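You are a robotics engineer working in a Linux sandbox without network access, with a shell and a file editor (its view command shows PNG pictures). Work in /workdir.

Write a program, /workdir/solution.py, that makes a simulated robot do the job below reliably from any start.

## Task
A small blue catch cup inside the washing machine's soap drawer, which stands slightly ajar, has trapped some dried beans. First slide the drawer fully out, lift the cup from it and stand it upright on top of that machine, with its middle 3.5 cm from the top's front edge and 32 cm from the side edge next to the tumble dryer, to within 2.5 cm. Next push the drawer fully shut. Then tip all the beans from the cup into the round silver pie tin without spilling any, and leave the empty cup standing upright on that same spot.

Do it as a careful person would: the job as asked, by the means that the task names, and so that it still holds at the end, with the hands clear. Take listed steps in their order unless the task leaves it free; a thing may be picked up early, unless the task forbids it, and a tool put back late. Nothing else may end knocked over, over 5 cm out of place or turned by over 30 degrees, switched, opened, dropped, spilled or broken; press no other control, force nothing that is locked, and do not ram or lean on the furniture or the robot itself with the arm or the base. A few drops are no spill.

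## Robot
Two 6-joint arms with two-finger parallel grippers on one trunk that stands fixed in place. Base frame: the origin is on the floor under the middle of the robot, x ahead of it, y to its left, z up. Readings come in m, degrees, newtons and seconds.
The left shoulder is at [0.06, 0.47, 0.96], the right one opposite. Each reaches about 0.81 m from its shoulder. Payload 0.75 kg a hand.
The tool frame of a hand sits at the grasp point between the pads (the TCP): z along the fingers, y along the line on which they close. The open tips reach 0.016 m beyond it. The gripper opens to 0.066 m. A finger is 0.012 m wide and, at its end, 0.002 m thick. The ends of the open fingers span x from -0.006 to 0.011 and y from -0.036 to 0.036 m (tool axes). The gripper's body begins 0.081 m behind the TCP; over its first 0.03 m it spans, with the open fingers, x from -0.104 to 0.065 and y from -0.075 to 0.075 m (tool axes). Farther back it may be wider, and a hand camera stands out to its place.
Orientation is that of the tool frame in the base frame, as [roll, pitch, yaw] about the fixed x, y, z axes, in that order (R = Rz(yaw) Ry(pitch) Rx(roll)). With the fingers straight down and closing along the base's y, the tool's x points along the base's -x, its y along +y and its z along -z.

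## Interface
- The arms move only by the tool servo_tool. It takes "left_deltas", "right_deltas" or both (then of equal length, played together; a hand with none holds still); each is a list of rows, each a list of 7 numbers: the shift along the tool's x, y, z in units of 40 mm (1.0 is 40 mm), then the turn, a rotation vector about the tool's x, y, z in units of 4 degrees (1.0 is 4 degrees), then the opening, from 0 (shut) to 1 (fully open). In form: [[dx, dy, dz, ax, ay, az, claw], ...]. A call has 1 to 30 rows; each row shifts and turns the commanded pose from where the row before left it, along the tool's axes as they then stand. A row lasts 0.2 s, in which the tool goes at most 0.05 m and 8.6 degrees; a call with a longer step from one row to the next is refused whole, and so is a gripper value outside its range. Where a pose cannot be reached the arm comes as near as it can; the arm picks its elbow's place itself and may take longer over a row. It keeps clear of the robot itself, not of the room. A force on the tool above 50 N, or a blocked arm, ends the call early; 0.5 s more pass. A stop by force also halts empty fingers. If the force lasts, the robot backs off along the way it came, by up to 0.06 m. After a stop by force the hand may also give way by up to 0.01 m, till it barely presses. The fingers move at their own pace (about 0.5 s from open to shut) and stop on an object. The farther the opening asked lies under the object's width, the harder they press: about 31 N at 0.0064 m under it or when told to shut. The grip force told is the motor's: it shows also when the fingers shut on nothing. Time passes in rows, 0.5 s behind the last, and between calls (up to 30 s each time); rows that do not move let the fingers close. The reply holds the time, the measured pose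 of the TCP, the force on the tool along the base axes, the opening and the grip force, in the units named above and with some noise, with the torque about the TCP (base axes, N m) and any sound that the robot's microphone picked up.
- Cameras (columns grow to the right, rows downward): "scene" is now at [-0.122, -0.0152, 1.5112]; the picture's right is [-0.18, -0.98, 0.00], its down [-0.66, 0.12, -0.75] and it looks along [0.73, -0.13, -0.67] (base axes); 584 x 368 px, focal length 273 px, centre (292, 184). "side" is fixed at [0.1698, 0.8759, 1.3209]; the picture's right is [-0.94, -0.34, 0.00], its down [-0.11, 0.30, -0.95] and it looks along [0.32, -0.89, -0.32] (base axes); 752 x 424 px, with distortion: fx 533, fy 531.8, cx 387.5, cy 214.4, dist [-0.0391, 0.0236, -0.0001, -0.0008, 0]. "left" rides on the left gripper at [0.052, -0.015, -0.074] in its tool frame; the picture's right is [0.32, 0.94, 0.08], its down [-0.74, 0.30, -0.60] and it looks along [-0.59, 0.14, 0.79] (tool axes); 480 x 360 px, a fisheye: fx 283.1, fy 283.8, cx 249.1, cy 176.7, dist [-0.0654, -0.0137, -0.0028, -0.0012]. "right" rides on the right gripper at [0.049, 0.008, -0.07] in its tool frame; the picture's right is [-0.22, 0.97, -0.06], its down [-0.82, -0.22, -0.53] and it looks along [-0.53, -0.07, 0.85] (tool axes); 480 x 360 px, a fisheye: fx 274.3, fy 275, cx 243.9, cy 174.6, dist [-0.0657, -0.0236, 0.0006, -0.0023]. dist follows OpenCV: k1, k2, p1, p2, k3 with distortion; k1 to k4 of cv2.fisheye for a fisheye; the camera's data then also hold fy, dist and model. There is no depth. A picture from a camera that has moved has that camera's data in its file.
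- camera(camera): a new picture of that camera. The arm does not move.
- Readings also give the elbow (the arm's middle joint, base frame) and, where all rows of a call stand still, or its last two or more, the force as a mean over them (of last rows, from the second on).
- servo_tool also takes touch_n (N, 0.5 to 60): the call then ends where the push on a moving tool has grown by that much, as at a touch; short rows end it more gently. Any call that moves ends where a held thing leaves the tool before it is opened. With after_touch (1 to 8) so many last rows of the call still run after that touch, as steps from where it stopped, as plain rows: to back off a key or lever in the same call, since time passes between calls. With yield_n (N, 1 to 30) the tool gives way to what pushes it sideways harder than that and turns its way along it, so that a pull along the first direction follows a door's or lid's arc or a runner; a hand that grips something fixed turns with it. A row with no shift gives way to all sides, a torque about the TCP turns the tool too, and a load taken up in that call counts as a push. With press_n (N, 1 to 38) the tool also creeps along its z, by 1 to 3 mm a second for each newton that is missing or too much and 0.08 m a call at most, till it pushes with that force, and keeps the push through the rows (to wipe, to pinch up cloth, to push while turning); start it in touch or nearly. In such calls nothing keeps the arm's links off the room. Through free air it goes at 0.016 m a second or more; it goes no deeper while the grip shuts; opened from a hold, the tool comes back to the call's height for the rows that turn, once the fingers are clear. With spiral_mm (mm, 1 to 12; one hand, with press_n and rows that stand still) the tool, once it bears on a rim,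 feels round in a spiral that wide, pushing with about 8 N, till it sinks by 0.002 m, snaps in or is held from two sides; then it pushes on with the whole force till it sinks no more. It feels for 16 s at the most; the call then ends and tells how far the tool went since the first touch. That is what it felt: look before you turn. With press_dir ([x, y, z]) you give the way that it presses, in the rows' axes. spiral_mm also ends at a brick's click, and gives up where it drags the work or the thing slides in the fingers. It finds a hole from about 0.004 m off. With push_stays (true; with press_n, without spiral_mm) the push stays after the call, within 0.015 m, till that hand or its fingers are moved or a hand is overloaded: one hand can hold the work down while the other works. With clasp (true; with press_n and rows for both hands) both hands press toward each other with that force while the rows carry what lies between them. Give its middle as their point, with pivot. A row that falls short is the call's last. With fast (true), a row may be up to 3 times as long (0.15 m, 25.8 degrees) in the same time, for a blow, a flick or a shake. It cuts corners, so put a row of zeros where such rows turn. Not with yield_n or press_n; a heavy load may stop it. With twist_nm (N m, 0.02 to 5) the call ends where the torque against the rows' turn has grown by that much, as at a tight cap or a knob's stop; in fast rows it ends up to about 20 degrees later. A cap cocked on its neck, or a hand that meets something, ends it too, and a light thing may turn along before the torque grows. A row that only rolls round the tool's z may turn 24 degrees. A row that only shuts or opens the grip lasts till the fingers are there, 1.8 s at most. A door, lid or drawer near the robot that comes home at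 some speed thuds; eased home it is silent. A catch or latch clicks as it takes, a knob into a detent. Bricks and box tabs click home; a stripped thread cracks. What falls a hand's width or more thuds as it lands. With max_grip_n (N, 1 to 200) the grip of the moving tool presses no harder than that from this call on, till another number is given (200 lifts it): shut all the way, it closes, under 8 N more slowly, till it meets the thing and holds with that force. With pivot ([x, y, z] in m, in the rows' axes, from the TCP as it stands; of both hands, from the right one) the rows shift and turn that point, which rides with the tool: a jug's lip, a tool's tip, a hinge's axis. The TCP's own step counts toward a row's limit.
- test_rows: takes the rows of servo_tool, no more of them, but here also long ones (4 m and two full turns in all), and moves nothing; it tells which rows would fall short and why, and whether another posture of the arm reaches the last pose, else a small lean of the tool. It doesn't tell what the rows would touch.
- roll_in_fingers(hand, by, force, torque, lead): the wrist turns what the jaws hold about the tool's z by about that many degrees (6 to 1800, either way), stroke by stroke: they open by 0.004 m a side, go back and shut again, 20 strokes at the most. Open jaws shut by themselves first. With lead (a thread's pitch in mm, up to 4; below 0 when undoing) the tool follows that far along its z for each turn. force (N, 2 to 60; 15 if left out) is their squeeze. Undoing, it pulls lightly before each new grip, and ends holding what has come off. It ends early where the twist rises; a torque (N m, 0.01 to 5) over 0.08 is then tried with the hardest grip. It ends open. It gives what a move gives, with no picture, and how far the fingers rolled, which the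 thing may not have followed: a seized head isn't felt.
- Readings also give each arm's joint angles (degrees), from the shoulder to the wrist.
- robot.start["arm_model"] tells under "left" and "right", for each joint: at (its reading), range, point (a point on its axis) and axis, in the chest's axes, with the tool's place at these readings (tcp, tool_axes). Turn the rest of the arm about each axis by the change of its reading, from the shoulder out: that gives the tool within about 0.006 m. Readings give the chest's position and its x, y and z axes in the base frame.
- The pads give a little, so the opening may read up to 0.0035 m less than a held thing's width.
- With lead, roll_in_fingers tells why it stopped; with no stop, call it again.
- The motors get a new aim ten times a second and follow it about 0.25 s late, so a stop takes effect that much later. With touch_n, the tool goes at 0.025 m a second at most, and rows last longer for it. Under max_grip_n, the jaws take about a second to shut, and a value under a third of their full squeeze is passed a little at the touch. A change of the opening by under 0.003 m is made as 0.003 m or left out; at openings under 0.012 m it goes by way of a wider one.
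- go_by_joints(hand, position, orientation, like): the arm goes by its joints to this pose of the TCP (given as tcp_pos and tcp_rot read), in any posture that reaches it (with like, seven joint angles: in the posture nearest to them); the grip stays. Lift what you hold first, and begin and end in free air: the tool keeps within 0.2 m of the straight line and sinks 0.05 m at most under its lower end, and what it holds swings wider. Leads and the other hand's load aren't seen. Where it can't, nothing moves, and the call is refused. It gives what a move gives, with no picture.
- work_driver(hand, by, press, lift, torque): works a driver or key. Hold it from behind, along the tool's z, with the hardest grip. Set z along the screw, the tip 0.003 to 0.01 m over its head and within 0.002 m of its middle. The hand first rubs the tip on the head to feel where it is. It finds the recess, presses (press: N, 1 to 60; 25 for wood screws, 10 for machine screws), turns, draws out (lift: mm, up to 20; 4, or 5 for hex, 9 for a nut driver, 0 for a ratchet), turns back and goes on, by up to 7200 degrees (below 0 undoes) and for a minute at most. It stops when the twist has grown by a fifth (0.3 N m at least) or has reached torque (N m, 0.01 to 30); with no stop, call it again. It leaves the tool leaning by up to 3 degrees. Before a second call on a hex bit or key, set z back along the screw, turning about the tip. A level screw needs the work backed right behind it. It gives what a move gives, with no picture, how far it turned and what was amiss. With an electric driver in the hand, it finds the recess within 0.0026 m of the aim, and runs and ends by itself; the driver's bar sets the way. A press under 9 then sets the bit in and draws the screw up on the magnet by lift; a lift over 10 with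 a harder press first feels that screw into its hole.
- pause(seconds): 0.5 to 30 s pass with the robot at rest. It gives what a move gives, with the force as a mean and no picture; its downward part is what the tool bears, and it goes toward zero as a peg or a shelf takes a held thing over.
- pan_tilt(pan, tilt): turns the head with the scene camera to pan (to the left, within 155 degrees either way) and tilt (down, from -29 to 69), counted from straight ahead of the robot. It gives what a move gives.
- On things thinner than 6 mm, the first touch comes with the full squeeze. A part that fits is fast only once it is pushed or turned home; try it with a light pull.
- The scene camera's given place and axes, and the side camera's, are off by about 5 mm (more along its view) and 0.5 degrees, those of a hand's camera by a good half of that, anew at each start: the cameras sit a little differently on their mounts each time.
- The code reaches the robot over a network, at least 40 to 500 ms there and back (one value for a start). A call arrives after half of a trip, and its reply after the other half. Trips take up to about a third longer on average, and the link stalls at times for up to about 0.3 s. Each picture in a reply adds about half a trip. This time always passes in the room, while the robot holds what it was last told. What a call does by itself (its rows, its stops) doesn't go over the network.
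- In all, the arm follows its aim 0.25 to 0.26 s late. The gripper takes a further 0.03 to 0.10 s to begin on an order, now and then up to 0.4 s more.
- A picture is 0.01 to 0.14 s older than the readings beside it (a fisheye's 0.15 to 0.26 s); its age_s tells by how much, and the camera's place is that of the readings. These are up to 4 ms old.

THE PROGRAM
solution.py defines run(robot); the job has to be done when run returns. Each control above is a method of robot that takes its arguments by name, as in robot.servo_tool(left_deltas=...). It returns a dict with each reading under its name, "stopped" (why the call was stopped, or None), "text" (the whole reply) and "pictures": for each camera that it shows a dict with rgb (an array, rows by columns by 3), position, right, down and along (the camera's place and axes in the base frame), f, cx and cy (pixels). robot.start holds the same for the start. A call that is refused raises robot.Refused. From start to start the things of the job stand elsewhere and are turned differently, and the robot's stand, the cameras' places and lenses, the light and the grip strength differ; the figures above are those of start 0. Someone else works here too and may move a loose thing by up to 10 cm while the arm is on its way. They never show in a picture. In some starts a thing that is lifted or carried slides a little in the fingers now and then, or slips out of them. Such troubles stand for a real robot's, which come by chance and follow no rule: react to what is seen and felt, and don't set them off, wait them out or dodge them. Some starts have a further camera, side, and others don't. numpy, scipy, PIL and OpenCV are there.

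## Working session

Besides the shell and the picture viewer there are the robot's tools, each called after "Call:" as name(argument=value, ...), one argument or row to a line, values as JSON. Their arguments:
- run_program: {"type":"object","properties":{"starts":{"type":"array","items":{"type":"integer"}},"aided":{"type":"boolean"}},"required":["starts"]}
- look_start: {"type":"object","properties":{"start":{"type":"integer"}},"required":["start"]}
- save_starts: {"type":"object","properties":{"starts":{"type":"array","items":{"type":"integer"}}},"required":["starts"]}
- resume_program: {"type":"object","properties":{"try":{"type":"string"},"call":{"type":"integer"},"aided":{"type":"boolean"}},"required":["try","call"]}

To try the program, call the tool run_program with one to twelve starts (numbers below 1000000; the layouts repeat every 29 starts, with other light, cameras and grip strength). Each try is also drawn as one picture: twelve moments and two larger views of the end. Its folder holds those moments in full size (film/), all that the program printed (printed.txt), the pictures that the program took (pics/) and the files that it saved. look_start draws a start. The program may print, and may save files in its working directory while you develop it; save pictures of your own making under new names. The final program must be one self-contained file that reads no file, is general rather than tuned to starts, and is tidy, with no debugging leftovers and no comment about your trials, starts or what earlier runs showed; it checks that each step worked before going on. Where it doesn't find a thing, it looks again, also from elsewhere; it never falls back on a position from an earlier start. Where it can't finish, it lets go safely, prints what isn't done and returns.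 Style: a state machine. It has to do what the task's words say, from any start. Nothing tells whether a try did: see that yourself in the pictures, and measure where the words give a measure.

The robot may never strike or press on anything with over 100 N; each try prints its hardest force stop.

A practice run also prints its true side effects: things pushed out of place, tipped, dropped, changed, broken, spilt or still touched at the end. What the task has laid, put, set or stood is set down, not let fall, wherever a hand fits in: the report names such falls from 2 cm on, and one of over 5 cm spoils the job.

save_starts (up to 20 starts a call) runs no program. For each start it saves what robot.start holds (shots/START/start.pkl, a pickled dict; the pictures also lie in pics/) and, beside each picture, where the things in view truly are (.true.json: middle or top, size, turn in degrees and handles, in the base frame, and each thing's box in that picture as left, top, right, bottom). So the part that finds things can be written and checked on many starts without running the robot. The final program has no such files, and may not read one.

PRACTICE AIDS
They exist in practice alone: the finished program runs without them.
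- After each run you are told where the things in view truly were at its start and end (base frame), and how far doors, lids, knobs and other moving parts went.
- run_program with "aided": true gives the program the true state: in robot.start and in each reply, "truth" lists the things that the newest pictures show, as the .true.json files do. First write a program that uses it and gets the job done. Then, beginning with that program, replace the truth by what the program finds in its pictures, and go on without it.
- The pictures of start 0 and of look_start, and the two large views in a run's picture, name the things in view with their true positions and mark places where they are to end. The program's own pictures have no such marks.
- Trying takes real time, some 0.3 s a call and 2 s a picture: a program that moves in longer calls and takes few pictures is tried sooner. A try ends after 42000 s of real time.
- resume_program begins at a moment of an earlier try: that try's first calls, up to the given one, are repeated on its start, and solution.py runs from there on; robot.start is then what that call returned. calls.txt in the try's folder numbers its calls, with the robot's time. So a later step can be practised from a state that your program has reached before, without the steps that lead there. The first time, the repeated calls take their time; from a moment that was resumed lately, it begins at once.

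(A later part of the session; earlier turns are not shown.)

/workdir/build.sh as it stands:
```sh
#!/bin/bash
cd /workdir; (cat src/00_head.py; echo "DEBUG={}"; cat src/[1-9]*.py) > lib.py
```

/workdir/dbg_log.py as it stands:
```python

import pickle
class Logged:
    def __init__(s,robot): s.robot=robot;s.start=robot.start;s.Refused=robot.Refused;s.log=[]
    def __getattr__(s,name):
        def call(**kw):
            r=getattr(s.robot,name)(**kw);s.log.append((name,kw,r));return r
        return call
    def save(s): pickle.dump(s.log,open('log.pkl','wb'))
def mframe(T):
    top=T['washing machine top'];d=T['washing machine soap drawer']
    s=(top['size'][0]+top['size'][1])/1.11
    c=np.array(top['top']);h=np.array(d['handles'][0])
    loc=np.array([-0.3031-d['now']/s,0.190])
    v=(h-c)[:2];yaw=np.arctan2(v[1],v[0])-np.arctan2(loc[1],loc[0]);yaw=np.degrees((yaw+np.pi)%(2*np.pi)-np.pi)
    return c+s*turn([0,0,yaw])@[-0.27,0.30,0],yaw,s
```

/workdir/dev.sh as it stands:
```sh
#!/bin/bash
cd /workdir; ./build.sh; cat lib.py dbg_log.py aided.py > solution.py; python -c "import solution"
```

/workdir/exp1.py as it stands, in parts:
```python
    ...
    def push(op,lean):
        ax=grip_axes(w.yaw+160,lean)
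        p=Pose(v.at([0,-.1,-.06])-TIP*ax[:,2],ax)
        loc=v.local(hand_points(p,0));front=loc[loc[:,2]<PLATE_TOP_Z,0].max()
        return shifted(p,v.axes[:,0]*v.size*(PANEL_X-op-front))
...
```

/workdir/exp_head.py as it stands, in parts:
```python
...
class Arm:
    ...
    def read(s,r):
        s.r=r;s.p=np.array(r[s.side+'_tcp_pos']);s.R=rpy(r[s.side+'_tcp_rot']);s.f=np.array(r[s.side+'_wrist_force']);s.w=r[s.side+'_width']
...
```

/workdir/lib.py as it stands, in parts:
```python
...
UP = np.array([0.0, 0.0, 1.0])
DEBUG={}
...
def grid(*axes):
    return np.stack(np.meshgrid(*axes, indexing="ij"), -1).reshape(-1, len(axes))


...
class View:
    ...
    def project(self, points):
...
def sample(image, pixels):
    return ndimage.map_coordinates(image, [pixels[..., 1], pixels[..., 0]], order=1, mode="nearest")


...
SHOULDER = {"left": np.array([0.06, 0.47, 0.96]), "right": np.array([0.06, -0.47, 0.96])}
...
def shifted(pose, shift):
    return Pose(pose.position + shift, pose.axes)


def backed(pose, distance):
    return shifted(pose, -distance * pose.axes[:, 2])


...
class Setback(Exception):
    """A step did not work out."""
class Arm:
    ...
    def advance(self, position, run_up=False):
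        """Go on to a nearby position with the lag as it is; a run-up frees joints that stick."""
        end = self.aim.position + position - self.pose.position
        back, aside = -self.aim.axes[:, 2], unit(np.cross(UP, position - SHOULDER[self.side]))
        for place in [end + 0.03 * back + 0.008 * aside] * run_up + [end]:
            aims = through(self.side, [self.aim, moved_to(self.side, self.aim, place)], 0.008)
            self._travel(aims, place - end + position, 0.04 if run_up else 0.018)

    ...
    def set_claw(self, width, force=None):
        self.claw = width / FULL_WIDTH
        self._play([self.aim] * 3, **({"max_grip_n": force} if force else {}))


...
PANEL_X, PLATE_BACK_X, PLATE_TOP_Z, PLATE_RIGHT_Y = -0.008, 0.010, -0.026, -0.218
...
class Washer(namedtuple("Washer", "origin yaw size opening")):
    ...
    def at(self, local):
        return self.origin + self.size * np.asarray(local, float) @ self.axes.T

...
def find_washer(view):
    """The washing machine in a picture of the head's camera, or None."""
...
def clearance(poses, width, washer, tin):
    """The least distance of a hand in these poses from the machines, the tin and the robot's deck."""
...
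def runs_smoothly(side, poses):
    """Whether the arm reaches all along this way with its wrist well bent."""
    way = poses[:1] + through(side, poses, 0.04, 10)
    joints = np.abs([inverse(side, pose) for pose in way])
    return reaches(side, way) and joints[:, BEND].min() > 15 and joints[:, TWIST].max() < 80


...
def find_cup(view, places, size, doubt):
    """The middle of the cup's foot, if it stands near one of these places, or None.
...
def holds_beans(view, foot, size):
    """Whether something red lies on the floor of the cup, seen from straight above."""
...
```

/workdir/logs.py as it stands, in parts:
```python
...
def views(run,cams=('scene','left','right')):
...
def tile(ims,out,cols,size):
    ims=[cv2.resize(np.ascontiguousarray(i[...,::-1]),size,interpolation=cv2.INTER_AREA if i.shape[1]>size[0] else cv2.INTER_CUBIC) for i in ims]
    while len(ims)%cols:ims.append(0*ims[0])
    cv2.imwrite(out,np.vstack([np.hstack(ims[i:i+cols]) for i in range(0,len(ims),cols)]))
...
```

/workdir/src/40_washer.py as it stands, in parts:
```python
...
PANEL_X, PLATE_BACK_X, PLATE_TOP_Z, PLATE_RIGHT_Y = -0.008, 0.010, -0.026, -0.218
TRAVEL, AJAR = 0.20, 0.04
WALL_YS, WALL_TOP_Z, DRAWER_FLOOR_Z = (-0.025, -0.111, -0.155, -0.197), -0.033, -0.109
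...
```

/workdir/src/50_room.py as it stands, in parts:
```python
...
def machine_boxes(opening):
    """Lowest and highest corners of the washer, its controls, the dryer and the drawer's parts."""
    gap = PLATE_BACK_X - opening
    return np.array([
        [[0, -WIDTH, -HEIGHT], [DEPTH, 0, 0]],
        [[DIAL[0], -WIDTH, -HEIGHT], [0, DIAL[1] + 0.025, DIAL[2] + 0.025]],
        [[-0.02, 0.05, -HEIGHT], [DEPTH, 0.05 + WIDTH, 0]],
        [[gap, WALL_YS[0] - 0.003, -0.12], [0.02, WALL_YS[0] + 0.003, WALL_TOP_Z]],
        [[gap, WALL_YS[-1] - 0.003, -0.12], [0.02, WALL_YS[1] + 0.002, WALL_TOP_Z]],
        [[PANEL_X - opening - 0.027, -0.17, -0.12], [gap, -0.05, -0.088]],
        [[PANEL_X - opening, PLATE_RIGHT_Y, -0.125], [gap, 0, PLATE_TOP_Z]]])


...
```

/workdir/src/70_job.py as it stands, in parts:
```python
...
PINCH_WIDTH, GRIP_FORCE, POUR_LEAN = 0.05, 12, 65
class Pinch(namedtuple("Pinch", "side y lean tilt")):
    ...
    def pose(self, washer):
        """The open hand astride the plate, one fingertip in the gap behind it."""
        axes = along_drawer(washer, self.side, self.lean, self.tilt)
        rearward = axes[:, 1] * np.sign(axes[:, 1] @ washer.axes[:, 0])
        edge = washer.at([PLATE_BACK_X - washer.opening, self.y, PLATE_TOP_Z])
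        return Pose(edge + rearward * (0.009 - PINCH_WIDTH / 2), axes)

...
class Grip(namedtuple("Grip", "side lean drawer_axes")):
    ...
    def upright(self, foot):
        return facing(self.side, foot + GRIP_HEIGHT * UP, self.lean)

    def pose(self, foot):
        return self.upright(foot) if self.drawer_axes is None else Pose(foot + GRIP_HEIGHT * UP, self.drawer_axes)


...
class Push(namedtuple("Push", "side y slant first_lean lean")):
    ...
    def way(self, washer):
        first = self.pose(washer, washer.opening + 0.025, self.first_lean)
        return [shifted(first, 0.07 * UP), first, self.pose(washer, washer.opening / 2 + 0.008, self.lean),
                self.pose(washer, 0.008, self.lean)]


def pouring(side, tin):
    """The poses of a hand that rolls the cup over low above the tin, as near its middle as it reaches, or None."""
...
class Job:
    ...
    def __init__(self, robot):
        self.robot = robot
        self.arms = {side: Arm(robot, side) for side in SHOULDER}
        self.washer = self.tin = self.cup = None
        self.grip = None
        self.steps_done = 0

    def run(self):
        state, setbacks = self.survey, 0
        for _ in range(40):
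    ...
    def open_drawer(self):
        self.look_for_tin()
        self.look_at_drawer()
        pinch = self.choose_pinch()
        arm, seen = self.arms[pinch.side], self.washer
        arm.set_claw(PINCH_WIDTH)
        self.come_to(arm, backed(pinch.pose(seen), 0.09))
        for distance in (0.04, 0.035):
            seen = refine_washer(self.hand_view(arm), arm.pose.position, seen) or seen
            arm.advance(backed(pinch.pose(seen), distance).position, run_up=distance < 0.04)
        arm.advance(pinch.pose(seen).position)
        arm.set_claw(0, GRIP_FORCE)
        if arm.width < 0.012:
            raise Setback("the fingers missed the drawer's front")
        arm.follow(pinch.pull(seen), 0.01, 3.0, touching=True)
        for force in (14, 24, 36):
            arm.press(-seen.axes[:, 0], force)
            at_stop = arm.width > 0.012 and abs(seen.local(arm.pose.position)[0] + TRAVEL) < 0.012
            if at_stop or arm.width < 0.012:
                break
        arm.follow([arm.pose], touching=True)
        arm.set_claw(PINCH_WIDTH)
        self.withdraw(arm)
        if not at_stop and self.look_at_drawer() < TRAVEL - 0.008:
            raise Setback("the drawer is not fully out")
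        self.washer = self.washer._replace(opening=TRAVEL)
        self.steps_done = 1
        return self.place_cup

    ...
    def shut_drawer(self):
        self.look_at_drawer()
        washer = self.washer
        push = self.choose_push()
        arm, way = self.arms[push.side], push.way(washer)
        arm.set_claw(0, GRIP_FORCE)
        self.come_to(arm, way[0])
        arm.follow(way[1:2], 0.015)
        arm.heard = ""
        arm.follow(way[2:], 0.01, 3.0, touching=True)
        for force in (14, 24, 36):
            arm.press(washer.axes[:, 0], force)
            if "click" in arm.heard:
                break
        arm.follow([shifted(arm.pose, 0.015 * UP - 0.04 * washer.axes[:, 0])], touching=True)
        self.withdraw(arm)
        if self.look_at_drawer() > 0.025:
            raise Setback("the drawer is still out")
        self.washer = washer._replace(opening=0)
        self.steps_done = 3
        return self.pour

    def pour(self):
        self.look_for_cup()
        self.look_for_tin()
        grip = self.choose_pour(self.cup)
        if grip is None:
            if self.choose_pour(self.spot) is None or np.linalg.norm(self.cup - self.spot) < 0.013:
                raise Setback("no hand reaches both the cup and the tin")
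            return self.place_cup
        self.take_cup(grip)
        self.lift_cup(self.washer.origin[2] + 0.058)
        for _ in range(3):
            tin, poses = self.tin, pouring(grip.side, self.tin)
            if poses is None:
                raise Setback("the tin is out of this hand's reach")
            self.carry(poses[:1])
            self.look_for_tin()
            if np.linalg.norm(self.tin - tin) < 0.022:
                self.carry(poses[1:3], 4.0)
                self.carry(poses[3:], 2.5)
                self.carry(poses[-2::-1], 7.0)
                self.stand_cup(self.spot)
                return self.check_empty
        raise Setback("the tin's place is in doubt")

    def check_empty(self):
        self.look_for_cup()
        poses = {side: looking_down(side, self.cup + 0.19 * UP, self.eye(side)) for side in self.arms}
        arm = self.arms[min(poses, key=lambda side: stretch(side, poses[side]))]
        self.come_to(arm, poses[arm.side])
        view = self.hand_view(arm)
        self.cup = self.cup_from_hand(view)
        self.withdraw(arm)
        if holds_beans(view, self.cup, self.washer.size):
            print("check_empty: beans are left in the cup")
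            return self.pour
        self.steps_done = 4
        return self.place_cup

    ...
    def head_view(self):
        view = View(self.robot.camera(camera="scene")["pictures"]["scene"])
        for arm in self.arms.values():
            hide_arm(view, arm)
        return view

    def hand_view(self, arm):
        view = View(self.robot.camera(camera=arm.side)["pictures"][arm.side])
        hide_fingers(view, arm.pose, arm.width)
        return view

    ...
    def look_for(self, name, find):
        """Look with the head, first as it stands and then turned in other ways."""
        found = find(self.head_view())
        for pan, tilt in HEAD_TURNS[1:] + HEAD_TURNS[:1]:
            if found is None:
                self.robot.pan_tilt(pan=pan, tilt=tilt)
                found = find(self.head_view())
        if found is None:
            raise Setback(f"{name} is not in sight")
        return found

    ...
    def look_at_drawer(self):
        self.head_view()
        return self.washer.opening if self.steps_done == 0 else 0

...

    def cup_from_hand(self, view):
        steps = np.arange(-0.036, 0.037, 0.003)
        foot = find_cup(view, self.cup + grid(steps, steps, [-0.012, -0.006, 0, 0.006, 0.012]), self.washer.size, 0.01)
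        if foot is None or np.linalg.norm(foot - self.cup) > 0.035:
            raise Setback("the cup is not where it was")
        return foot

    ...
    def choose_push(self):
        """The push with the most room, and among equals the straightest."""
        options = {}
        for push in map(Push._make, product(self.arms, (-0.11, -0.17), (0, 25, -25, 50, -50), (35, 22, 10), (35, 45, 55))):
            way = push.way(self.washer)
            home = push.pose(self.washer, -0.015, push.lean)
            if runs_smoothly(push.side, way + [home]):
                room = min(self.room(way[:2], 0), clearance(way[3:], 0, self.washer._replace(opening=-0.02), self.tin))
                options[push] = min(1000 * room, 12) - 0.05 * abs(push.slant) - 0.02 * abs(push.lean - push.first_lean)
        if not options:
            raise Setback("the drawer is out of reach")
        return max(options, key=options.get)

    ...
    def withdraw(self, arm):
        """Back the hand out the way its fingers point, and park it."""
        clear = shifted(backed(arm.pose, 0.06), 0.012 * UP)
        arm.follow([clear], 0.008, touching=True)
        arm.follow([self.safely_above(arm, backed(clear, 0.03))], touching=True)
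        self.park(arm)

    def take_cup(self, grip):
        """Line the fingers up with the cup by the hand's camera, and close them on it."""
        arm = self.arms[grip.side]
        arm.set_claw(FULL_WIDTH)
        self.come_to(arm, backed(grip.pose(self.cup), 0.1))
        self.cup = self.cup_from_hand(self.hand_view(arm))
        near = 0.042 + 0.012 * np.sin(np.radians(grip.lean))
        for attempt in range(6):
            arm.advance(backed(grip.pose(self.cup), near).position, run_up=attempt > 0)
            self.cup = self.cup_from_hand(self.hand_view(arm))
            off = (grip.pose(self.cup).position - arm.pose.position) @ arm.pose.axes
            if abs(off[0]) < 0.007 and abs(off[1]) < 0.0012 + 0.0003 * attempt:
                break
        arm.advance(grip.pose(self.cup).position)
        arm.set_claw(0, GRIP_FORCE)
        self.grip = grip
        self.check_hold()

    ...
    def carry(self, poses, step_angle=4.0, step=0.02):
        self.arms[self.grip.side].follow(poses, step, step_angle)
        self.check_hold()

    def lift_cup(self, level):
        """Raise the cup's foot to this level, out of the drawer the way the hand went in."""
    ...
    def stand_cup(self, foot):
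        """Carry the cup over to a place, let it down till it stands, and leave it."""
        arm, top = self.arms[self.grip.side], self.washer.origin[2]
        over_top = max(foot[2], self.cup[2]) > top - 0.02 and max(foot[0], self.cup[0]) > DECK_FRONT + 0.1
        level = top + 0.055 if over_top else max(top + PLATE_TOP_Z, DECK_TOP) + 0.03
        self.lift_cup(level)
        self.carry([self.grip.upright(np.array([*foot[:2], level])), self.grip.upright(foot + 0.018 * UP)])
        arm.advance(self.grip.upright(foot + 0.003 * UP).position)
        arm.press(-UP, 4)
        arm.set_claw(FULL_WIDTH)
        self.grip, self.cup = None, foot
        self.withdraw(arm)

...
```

```bash
cd /workdir && python - <<'E'
s=open('src/70_job.py').read()
s=s.replace('''self.pose(washer, washer.opening / 2 + 0.008, self.lean),
                self.pose(washer, 0.008, self.lean)]''','''self.pose(washer, washer.opening / 2 + 0.025, self.lean),
                self.pose(washer, 0.025, self.lean)]''').replace("first = self.pose(washer, washer.opening + 0.025,","first = self.pose(washer, washer.opening + 0.03,")
s=s.replace("clearance(way[3:], 0, self.washer._replace(opening=-0.02), self.tin))","clearance([shut], 0, self.washer._replace(opening=-0.02), self.tin))")
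s=s.replace('''            home = push.pose(self.washer, -0.015, push.lean)
            if runs_smoothly(push.side, way + [home]):''','''            shut, beyond = (push.pose(self.washer, opening, push.lean) for opening in (0.005, -0.015))
            if runs_smoothly(push.side, way + [beyond]):''')
s=s.replace('''        self.grip = None
        self.steps_done = 0
''','''        self.grip = None
        # Where the hand that took the cup last found it, less where the head saw it.
        self.hand_offset = np.zeros(3)
        self.steps_done = 0
''')
s=s.replace('''        self.cup = self.cup_from_hand(self.hand_view(arm))
        near =''','''        foot = self.cup_from_hand(self.hand_view(arm), self.cup, 0.035)
        near =''')
s=s.replace('''            arm.advance(backed(grip.pose(self.cup), near).position, run_up=attempt > 0)
            self.cup = self.cup_from_hand(self.hand_view(arm))
            off = (grip.pose(self.cup).position''','''            arm.advance(backed(grip.pose(foot), near).position, run_up=attempt > 0)
            foot = self.cup_from_hand(self.hand_view(arm), foot, 0.02)
            off = (grip.pose(foot).position''')
s=s.replace('''        arm.advance(grip.pose(self.cup).position)
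        arm.set_claw(0, GRIP_FORCE)
        self.grip = grip
''','''        arm.advance(grip.pose(foot).position)
        arm.set_claw(0, GRIP_FORCE)
        self.grip, self.hand_offset = grip, foot - self.cup
''')
s=s.replace('''    def cup_from_hand(self, view):''','''    def cup_from_hand(self, view, expected, within):''').replace("find_cup(view, self.cup + grid(steps","find_cup(view, expected + grid(steps").replace("np.linalg.norm(foot - self.cup) > 0.035","np.linalg.norm(foot - expected) > within")
s=s.replace('''        self.cup = self.cup_from_hand(view)
        self.withdraw(arm)
        if holds_beans(view, self.cup, self.washer.size):''','''        foot = self.cup_from_hand(view, self.cup, 0.04)
        self.withdraw(arm)
        if holds_beans(view, foot, self.washer.size):''')
s=s.replace("tin, poses = self.tin, pouring(grip.side, self.tin)","tin, poses = self.tin, pouring(grip.side, self.tin + self.hand_offset)")
s=s.replace("self.lift_cup(self.washer.origin[2] + 0.058)","self.lift_cup(self.washer.origin[2] + self.hand_offset[2] + 0.058)")
s=s.replace('''        self.carry([self.grip.upright(np.array([*foot[:2], level])), self.grip.upright(foot + 0.018 * UP)])
        arm.advance(self.grip.upright(foot + 0.003 * UP).position)
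''','''        down = self.grip.upright(foot + self.hand_offset)
        self.carry([shifted(down, (level - foot[2]) * UP), shifted(down, 0.025 * UP)])
        self.carry([shifted(down, 0.006 * UP)], step=0.004)
''')
open('src/70_job.py','w').write(s)
E
./dev.sh
cat > t_drawer.py <<'E'
from logs import *
import sys,geo
def cases(runs):
  for run in runs:
    w=None;seen=set()
    for v in views(run,('scene',)):
        if w is None:w=find_washer(v);k=geo.mframe(v.T)[2]
        op=round(v.T['washing machine soap drawer']['now']/k,3)
        if op in seen or any(np.linalg.norm((a.pose.position-SHOULDER[s])[:2])>.26 for s,a in v.arms.items()):continue
        seen.add(op);yield v,w,op
if __name__=='__main__':
  ims=[]
  for v,w,op in cases(sys.argv[1:]):
    g=grid(np.arange(.03,-.27,-.001),np.arange(.02,-.24,-.001),[PLATE_TOP_Z]);uv=v.project(w.at(g)).reshape(300,-1,2).astype(np.float32)
    im=cv2.remap(v.raw,uv[...,0],uv[...,1],cv2.INTER_CUBIC)
    for x in(.01-op,-.008-op):cv2.line(im,(0,int((.03-x)*1000)),(14,int((.03-x)*1000)),(255,0,0))
    ims.append(im)
  tile(ims,'v/a.png',7,(208,240))
E
python t_drawer.py 011_start1 012_start4 012_start8 012_start16 012_start27
```

```text
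Traceback (most recent call last):
  File "/workdir/t_drawer.py", line 14, in <module>
    g=grid(np.arange(.03,-.27,-.001),np.arange(.02,-.24,-.001),[PLATE_TOP_Z]);uv=v.project(w.at(g)).reshape(300,-1,2).astype(np.float32)
                                                                                 ~~~~~~~~~~~~~~~~~~~~~~~~~~^^^^^^^^^^
ValueError: cannot reshape array of size 156520 into shape (300,newaxis,2)
```

View /workdir/v/a.png

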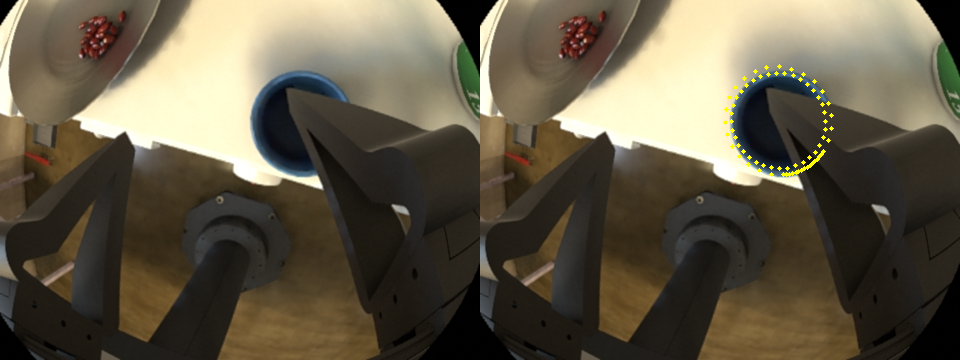

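```bash
cd /workdir && sed -i 's/reshape(300,-1,2)/reshape(301,-1,2)/' t_drawer.py && python t_drawer.py 011_start1 012_start4 012_start8 012_start16 012_start27
```

```text
(no output)
```

View /workdir/v/a.png

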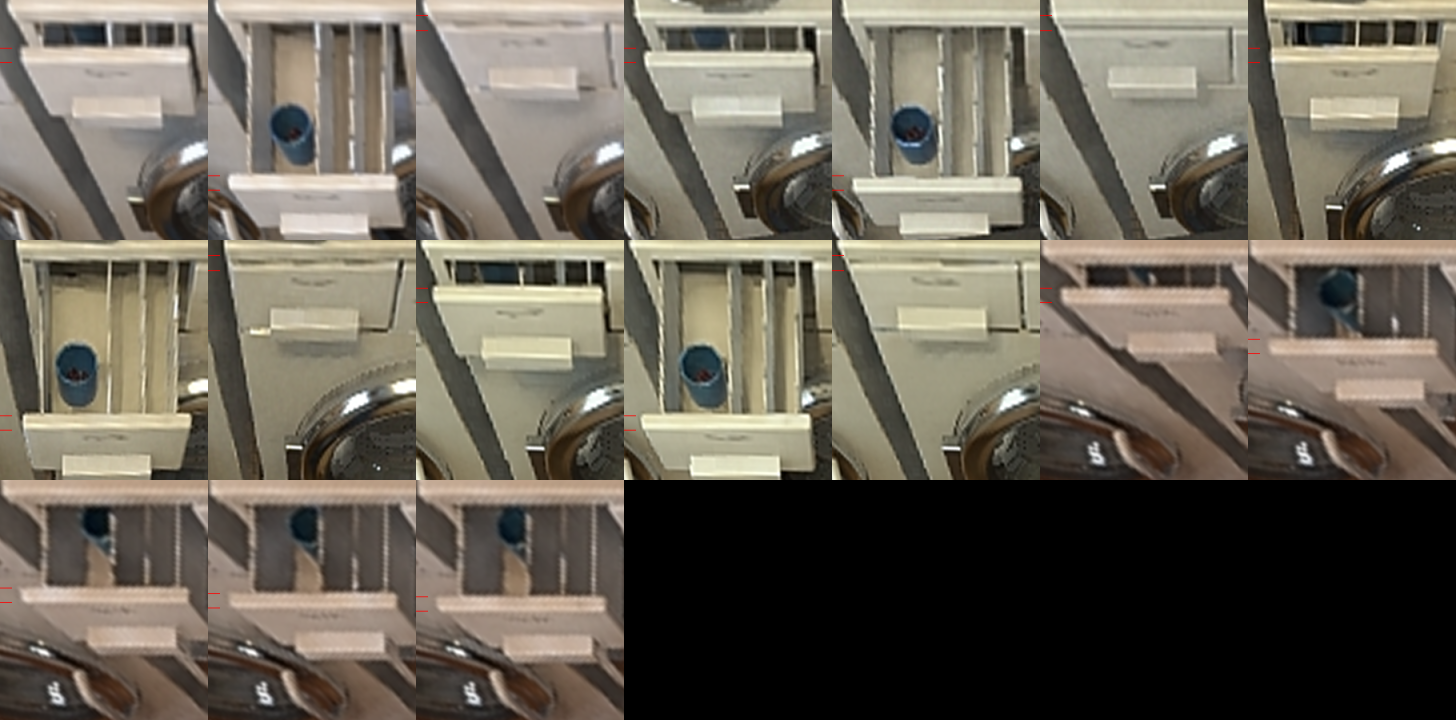

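```bash
cd /workdir && python - <<'E'
s=open('src/40_washer.py').read()
s=s.rstrip('\n')+'''


def drawer_opening(view, washer):
    """How far the drawer is out, told by the bright tops of its front plate and its handle, or None."""
    openings = np.arange(-0.008, TRAVEL + 0.012, 0.001)

    def step_up(x, ys, z, darker):
        edge = grid(x - openings, ys, [z]).reshape(len(openings), len(ys), 3)
        steps = [sample(view.light, view.project(washer.at(edge - [reach, 0, 0])))
                 - sample(view.light, view.project(washer.at(edge + reach * np.array(darker))))
                 for reach in (0.002, 0.005, 0.009)]
        return np.percentile(np.mean(steps, 0), 30, axis=1)

    plate = step_up(PLATE_BACK_X, np.linspace(-0.03, -0.195, 34), PLATE_TOP_Z, [1, 0, 0])
    handle = step_up(PANEL_X, np.linspace(-0.06, -0.16, 20), HANDLE_TOP_Z, [0, 0, 1.4])
    scores = np.clip(plate, 0, None) + np.clip(handle, -0.1, 0.15)
    DEBUG.update(score=scores.max(), second=scores[np.abs(openings - openings[scores.argmax()]) > 0.012].max())
    return max(float(openings[scores.argmax()]), 0) if scores.max() > 0.03 else None


'''
s=s.replace("TRAVEL, AJAR = 0.20, 0.04","HANDLE_TOP_Z, TRAVEL, AJAR = -0.088, 0.20, 0.04")
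open('src/40_washer.py','w').write(s)
s=open('src/50_room.py').read().replace("[gap, -0.05, -0.088]","[gap, -0.05, HANDLE_TOP_Z]");open('src/50_room.py','w').write(s)
s=open('src/70_job.py').read()
s=s.replace('''        self.head_view()
        return self.washer.opening if self.steps_done == 0 else 0
''','''        opening = self.look_for("the drawer", lambda view: drawer_opening(view, self.washer))
        self.washer = self.washer._replace(opening=opening)
        return opening
''')
s=s.replace('''        if not at_stop and self.look_at_drawer() < TRAVEL - 0.008:
            raise Setback("the drawer is not fully out")
        self.washer = self.washer._replace(opening=TRAVEL)
''','''        if self.look_at_drawer() < TRAVEL - (0.015 if at_stop else 0.005):
            raise Setback("the drawer is not fully out")
''').replace("+ TRAVEL) < 0.012","+ TRAVEL) < 0.018")
s=s.replace('''        if self.look_at_drawer() > 0.025:
            raise Setback("the drawer is still out")
        self.washer = washer._replace(opening=0)
''','''        if self.look_at_drawer() > (0.015 if "click" in arm.heard else 0.004):
            raise Setback("the drawer is not fully shut")
''')
open('src/70_job.py','w').write(s)
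E
./dev.sh; cat > t_dr2.py <<'E'
from t_drawer import *
print(' | '.join('%.0f:%.0f %.2f/%.2f'%(op*1000,(lambda r:np.nan if r is None else r)(drawer_opening(v,w))*1000,DEBUG['score'],DEBUG['second']) for v,w,op in cases(sys.argv[1:])))
E
python t_dr2.py 011_start1 011_start10 012_start4 012_start8 012_start16 012_start27
```

```text
40:37 0.69/0.11 | 200:198 0.48/0.15 | -0:12 0.07/0.06 | 40:35 0.71/0.07 | 200:196 0.32/0.26 | -0:51 0.10/0.09 | 40:42 0.72/0.17 | 200:202 0.40/0.15 | -0:17 0.09/0.06 | 40:36 0.98/0.06 | 200:197 0.36/0.28 | -0:10 0.13/0.12 | 40:35 0.91/0.09 | 200:197 0.48/0.18 | -0:9 0.13/0.12 | 40:38 0.70/0.13 | 104:103 0.60/0.15 | 115:114 0.58/0.16 | 122:120 0.52/0.15 | 126:124 0.58/0.15
```

Call:
run_program(
  starts=[4,27,2],
  aided=true,
)

```text
start 4: the program ran to its end; ended at 284 s after 166 calls; force stops 0; side effects: none; picture: runs/013_start4/film.png
truly, at the start (base frame, m): washing machine soap drawer middle [0.484, 0.048, 0.75], slid to 0.039 (shut 0.0, open 0.195); humidity cup middle [0.511, 0.087, 0.746], turned 173.0 degrees; washing machine top top [0.692, -0.16, 0.828], turned -97.0 degrees; pie tin middle [0.539, 0.053, 0.846], turned -86.0 degrees; washing machine program dial middle [0.412, -0.121, 0.756], turned to -0.0 degrees (shut 0.0, open 315.0); washing machine power button middle [0.402, -0.272, 0.741], slid to -0.0 (shut 0.0, open 0.002); tumble dryer power button middle [0.459, 0.35, 0.741], slid to -0.0 (shut 0.0, open 0.002)
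truly, at the end (base frame, m): washing machine soap drawer middle [0.329, 0.067, 0.75], slid to 0.1951 (shut 0.0, open 0.195); humidity cup middle [0.46, -0.159, 0.853], turned 143.0 degrees; washing machine top top [0.692, -0.16, 0.828], turned -97.0 degrees; pie tin middle [0.539, 0.053, 0.846], turned -86.0 degrees; tumble dryer program dial middle [0.469, 0.501, 0.756], turned to -0.0 degrees (shut 0.0, open 315.0); washing machine start button middle [0.389, -0.374, 0.741], slid to -0.0 (shut 0.0, open 0.002)
truly, parts that move: washing machine soap drawer slides from 0 (shut) to 195 (open) mm: 39 at the start, 39 to 195.1 on the way, 195.1 at the end; washing machine program dial turns from 0 (shut) to 315 (open) degrees: -0 at the start, -0 to -0 on the way, -0 at the end; washing machine power button slides from 0 (shut) to 2 (open) mm: -0 at the start, -0 to -0 on the way, -0 at the end; tumble dryer power button slides from 0 (shut) to 2 (open) mm: -0 at the start, -0 to -0 on the way, -0 at the end; tumble dryer program dial turns from 0 (shut) to 315 (open) degrees: -0 at the start, -0 to -0 on the way, -0 at the end; washing machine start button slides from 0 (shut) to 2 (open) mm: -0 at the start, -0 to -0 on the way, -0 at the end; tumble dryer start button slides from 0 (shut) to 2 (open) mm: -0 at the start, -0 to -0 on the way, -0 at the end; washing machine door turns from 0 (shut) to 130 (open) degrees: 0 at the start, 0 to 0 on the way, 0 at the end
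shut_drawer: the left hand was held up on its way
shut_drawer: the left hand was held up on its way
shut_drawer: the left hand was held up on its way
shut_drawer: the left hand was held up on its way
shut_drawer: the left hand was held up on its way
shut_drawer: the left hand was held up on its way
shut_drawer: the left hand was held up on its way
shut_drawer: the left hand was held up on its way
shut_drawer: the left hand was held up on its way
shut_drawer: the left hand was held up on its way
shut_drawer: the left hand was held up on its way
Not done: push the drawer shut; tip the beans into the tin; leave the empty cup on its spot

start 27: the program ran to its end; ended at 346 s after 175 calls; force stops 2, the hardest at 50 N; side effects: none; picture: runs/013_start27/film.png
truly, at the start (base frame, m): washing machine soap drawer middle [0.587, -0.092, 0.775], slid to 0.04 (shut 0.0, open 0.2); humidity cup middle [0.634, -0.077, 0.771], turned 136.0 degrees; washing machine top top [0.627, -0.391, 0.855], turned -134.0 degrees; pie tin middle [0.698, -0.264, 0.874], turned 66.0 degrees; washing machine program dial middle [0.424, -0.185, 0.782], turned to -0.0 degrees (shut 0.0, open 315.0); washing machine power button middle [0.321, -0.301, 0.766], slid to -0.0 (shut 0.0, open 0.002)
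truly, at the end (base frame, m): washing machine soap drawer middle [0.616, -0.12, 0.775], slid to -0.0 (shut 0.0, open 0.2); humidity cup middle [0.454, -0.241, 0.88], turned 134.0 degrees; washing machine top top [0.627, -0.391, 0.855], turned -134.0 degrees; pie tin middle [0.698, -0.264, 0.874], turned 66.0 degrees; can of soup middle [0.568, -0.448, 0.91], turned -100.0 degrees; washing machine start button middle [0.247, -0.376, 0.766], slid to -0.0 (shut 0.0, open 0.002); washing machine power button middle [0.321, -0.301, 0.766], slid to -0.0 (shut 0.0, open 0.002)
truly, parts that move: washing machine soap drawer slides from 0 (shut) to 200 (open) mm: 40 at the start, -0 to 200 on the way, -0 at the end; washing machine program dial turns from 0 (shut) to 315 (open) degrees: -0 at the start, -0 to -0 on the way, -0 at the end; washing machine power button slides from 0 (shut) to 2 (open) mm: -0 at the start, -0 to -0 on the way, -0 at the end; washing machine start button slides from 0 (shut) to 2 (open) mm: -0 at the start, -0 to -0 on the way, -0 at the end; tumble dryer start button slides from 0 (shut) to 2 (open) mm: -0 at the start, -0 to -0 on the way, -0 at the end; tumble dryer power button slides from 0 (shut) to 2 (open) mm: -0 at the start, -0 to -0 on the way, -0 at the end; tumble dryer program dial turns from 0 (shut) to 315 (open) degrees: -0 at the start, -0 to -0 on the way, -0 at the end; washing machine door turns from 0 (shut) to 130 (open) degrees: 0 at the start, 0 to 0 on the way, 0 at the end
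place_cup: the left hand was held up on its way
shut_drawer: the right hand was held up on its way
The job is done.

start 2: the program ran to its end; ended at 262 s after 171 calls; force stops 0; side effects: none; picture: runs/013_start2/film.png
truly, at the start (base frame, m): washing machine soap drawer middle [0.5, 0.198, 0.778], slid to 0.0408 (shut 0.0, open 0.204); humidity cup middle [0.524, 0.242, 0.775], turned 179.0 degrees; washing machine top top [0.741, 0.006, 0.86], turned -91.0 degrees; pie tin middle [0.695, 0.17, 0.879], turned -161.0 degrees; tumble dryer start button middle [0.437, 0.401, 0.769], slid to -0.0 (shut 0.0, open 0.002); tumble dryer power button middle [0.438, 0.508, 0.769], slid to -0.0 (shut 0.0, open 0.002)
truly, at the end (base frame, m): washing machine soap drawer middle [0.541, 0.197, 0.778], slid to -0.0 (shut 0.0, open 0.204); humidity cup middle [0.496, -0.001, 0.886], turned -147.0 degrees; washing machine top top [0.741, 0.006, 0.86], turned -91.0 degrees; pie tin middle [0.695, 0.17, 0.879], turned -161.0 degrees; wash room light switch middle [0.331, -0.788, 1.24], turned to 50.0 degrees (shut 0.0, open 50.0); tumble dryer power button middle [0.438, 0.508, 0.769], slid to -0.0 (shut 0.0, open 0.002); tumble dryer start button middle [0.437, 0.401, 0.769], slid to -0.0 (shut 0.0, open 0.002); tumble dryer program dial middle [0.431, 0.666, 0.785], turned to -0.0 degrees (shut 0.0, open 315.0)
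truly, parts that move: washing machine soap drawer slides from 0 (shut) to 204 (open) mm: 40.8 at the start, -0 to 203.8 on the way, -0 at the end; tumble dryer start button slides from 0 (shut) to 2 (open) mm: -0 at the start, -0 to -0 on the way, -0 at the end; tumble dryer power button slides from 0 (shut) to 2 (open) mm: -0 at the start, -0 to -0 on the way, -0 at the end; tumble dryer program dial turns from 0 (shut) to 315 (open) degrees: -0 at the start, -0 to -0 on the way, -0 at the end; washing machine program dial turns from 0 (shut) to 315 (open) degrees: -0 at the start, -0 to -0 on the way, -0 at the end; washing machine power button slides from 0 (shut) to 2 (open) mm: -0 at the start, -0 to -0 on the way, -0 at the end; washing machine door turns from 0 (shut) to 130 (open) degrees: 0 at the start, 0 to 0 on the way, 0 at the end; washing machine start button slides from 0 (shut) to 2 (open) mm: -0 at the start, -0 to -0 on the way, -0 at the end
The job is done.
```

```bash
cd /workdir; python events.py 013_start4 013_start27 013_start2 | cut -c1-400; python - <<'E'
import pickle
L=pickle.load(open('runs/013_start4/log.pkl','rb'))
print([(i,l[50:]) for i,(n,kw,r) in enumerate(L,1) for l in r['text'].split('\n') if 'out of reach' in l][:1])
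E
```

```text
013_start4 6:PINCH 27:CARRY 49:CARRY 68:PUSH 72:[  SHORT] 76:LET_GO 77:PUSH 81:[  SHORT] 85:LET_GO 86:PUSH 90:[  SHORT] 94:LET_GO 95:PUSH 99:[  SHORT] 103:LET_GO 104:PUSH 108:[  SHORT] 112:LET_GO 113:PUSH 117:[  SHORT] 121:LET_GO 122:PUSH 126:[  SHORT] 130:LET_GO 131:PUSH 135:[  SHORT] 139:LET_GO 140:PUSH 144:[  SHORT] 148:LET_GO 149:PUSH 153:[  SHORT] 157:LET_GO 158:PUSH 162:[  SHORT] 166:LET_GO
013_start27 6:PINCH 27:CARRY 34:cup(7,-7,7) 36:cup(-6,8,-7) 38:LET_GO 40:CARRY 60:CARRY 82:PUSH 95:[ stopped in row 5 (right hand): the force on the tool passed its limit  ] 95:cup(4,-5,0) 99:LET_GO 100:PUSH 107:[click stopped in row 4 (left hand): the force on the tool passed its limit a ] 114:POUR
013_start2 6:PINCH 27:CARRY 46:CARRY 68:CARRY 93:PUSH 108:POUR
[(72, "rm can: row 4 (row 4: the arm would meet the robot's body; short by 0.003 m and 0.0 degrees)")]
```

```bash
cd /workdir && python trace.py 013_start4 71 72; python trace.py 013_start27 30 34; python trace.py 013_start27 82 95 | cut -c1-110 | sed -n '1,2p;5p;12,20p'; python trace.py 013_start27 100 108 | cut -c1-110; python trace.py 013_start2 56 66 | grep -v hand; python trace.py 013_start2 128 134 | cut -c1-110
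```

```text
71 l s8 t116 p 205 85 856 q -74 19 107 12 52 -73 F 0 -2 5 w0 cup 460 -159 853 0  
72 l s6 t117 p 205 85 803 q -74 25 109 14 43 -76 F 1 -3 5 w0 cup 460 -159 853 0  
30 l s8 t58 p 501 54 874 q -41 50 47 -6 71 95 F -1 2 4 w66 cup 521 35 771 0  
    31 cup_from_hand 510 35 742
32 l s8 t62 p 508 38 825 q -42 58 42 -6 69 95 F -24 22 1 w66 cup 521 35 771 0  
    33 cup_from_hand 510 35 742
34 l s7 t65 p 521 25 803 q -42 64 35 -6 68 95 F -20 18 13 w66 cup 528 28 778 21  
    82 look_at_drawer 0.197
    82 choose_push Push(side='right', y=-0.17, slant=50, first_lean=35, lean=45
85 r s8 t178 p 334 65 875 q 73 47 59 -36 65 80 F 2 3 5 w0 cup 450 -237 880 0  
92 r s6P t196 p 503 -91 804 q 49 41 91 -70 26 100 F -29 24 0 w0 cup 450 -237 880 0  
93 r s3 t198 p 501 -87 807 q 48 40 91 -66 24 97 F -2 16 -17 w0 cup 450 -237 880 0  
94 r s10 t201 p 494 -128 853 q 44 29 101 -59 20 86 F 8 20 -14 w0 cup 449 -244 880 0  
95 r s9 t202 p 494 -129 863 q 42 28 99 -39 20 62 F 5 6 2 w0 cup 453 -249 880 0 stopped in row 5 (right hand): 
    100 look_at_drawer 0.0
    100 choose_push Push(side='left', y=-0.11, slant=0, first_lean=35, lean=45)
101 l s3 t218 p 284 469 1156 q 0 -22 94 0 109 0 F 0 -1 -2 w0 cup 453 -249 880 0  
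102 l g0 t221 p 506 -4 999 q -47 41 45 2 61 -3 F -18 19 -5 w0 cup 453 -249 880 0  
103 l s8 t224 p 523 -30 872 q -48 52 50 3 44 -4 F -7 9 4 w0 cup 453 -249 880 0  
104 l s6 t226 p 528 -28 806 q -47 58 52 3 36 -5 F 2 -2 5 w0 cup 453 -249 880 0  
105 l s6 t228 p 528 -28 794 q -47 56 63 7 18 -9 F 18 -20 -9 w0 cup 453 -249 880 0  
106 l s6P t230 p 547 -50 819 q -47 59 52 5 23 -7 F -22 24 6 w0 cup 453 -249 880 0  
107 l s6P t232 p 549 -52 820 q -48 60 49 5 26 -7 F 7 -9 3 w1 cup 453 -249 880 0 stopped in row 4 (left hand): 
108 l s3 t233 p 524 -26 846 q -48 48 68 7 18 -9 F 18 -20 -6 w0 cup 453 -249 880 0  
56 l s7 t90 p 111 14 869 q -84 14 116 1 21 -1 F -2 11 4 w66 cup 116 16 859 0  
57 l s3 t92 p 110 11 870 q -84 14 116 1 20 -1 F -2 11 1 w55 cup 114 15 859 0  
58 l s9 t94 p 112 12 956 q -84 6 109 1 36 -1 F 0 0 -10 w55 cup 115 19 945 1  
59 l s22 t99 p 484 -5 919 q -48 41 59 0 50 0 F 2 -4 5 w54 cup 483 1 907 1  
60 l s5 t101 p 484 -6 904 q -48 42 60 0 48 0 F 3 -2 5 w54 cup 484 0 892 1  
61 l s6P t103 p 486 -8 898 q -48 43 61 0 46 0 F 9 -10 12 w54 cup 486 -2 886 0  
62 l s6P t104 p 486 -8 898 q -48 43 61 0 46 0 F 2 -2 7 w54 cup 486 -2 886 0  
63 l s3 t107 p 486 -8 898 q -48 43 61 0 46 0 F 0 1 1 w66 cup 486 -2 886 0  
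64 l s10 t109 p 465 13 952 q -48 33 67 0 50 0 F 16 -18 -2 w66 cup 486 -2 886 0  
65 l s5 t111 p 454 25 1024 q -48 28 62 0 60 0 F 0 -1 -8 w66 cup 486 -2 886 0  
66 l g0 t113 p 286 470 1156 q 0 -22 94 0 109 0 F 10 -1 8 w66 cup 486 -2 886 0  
128 l g0 t206 p 701 194 952 q -23 40 72 2 3 13 F -10 3 3 w52 cup 702 202 940 14  
129 l g0 t207 p 702 194 952 q -23 40 72 7 2 23 F 1 -1 5 w52 cup 704 205 941 27  
130 l g0 t208 p 701 194 949 q -23 40 72 9 2 36 F 2 -2 4 w52 cup 705 207 939 40  
131 l g0 t209 p 701 194 949 q -23 40 72 8 2 53 F -1 1 4 w52 cup 706 207 941 53  
132 l g0 t210 p 702 194 950 q -23 41 72 11 2 64 F -3 1 4 w52 cup 708 208 943 66  
133 l g0 t211 p 701 193 949 q -23 41 72 10 2 80 F -6 4 2 w52 cup 709 208 945 79  
134 l g0 t212 p 701 194 948 q -23 41 72 10 2 88 F -1 0 2 w52 cup 709 208 945 85  
```

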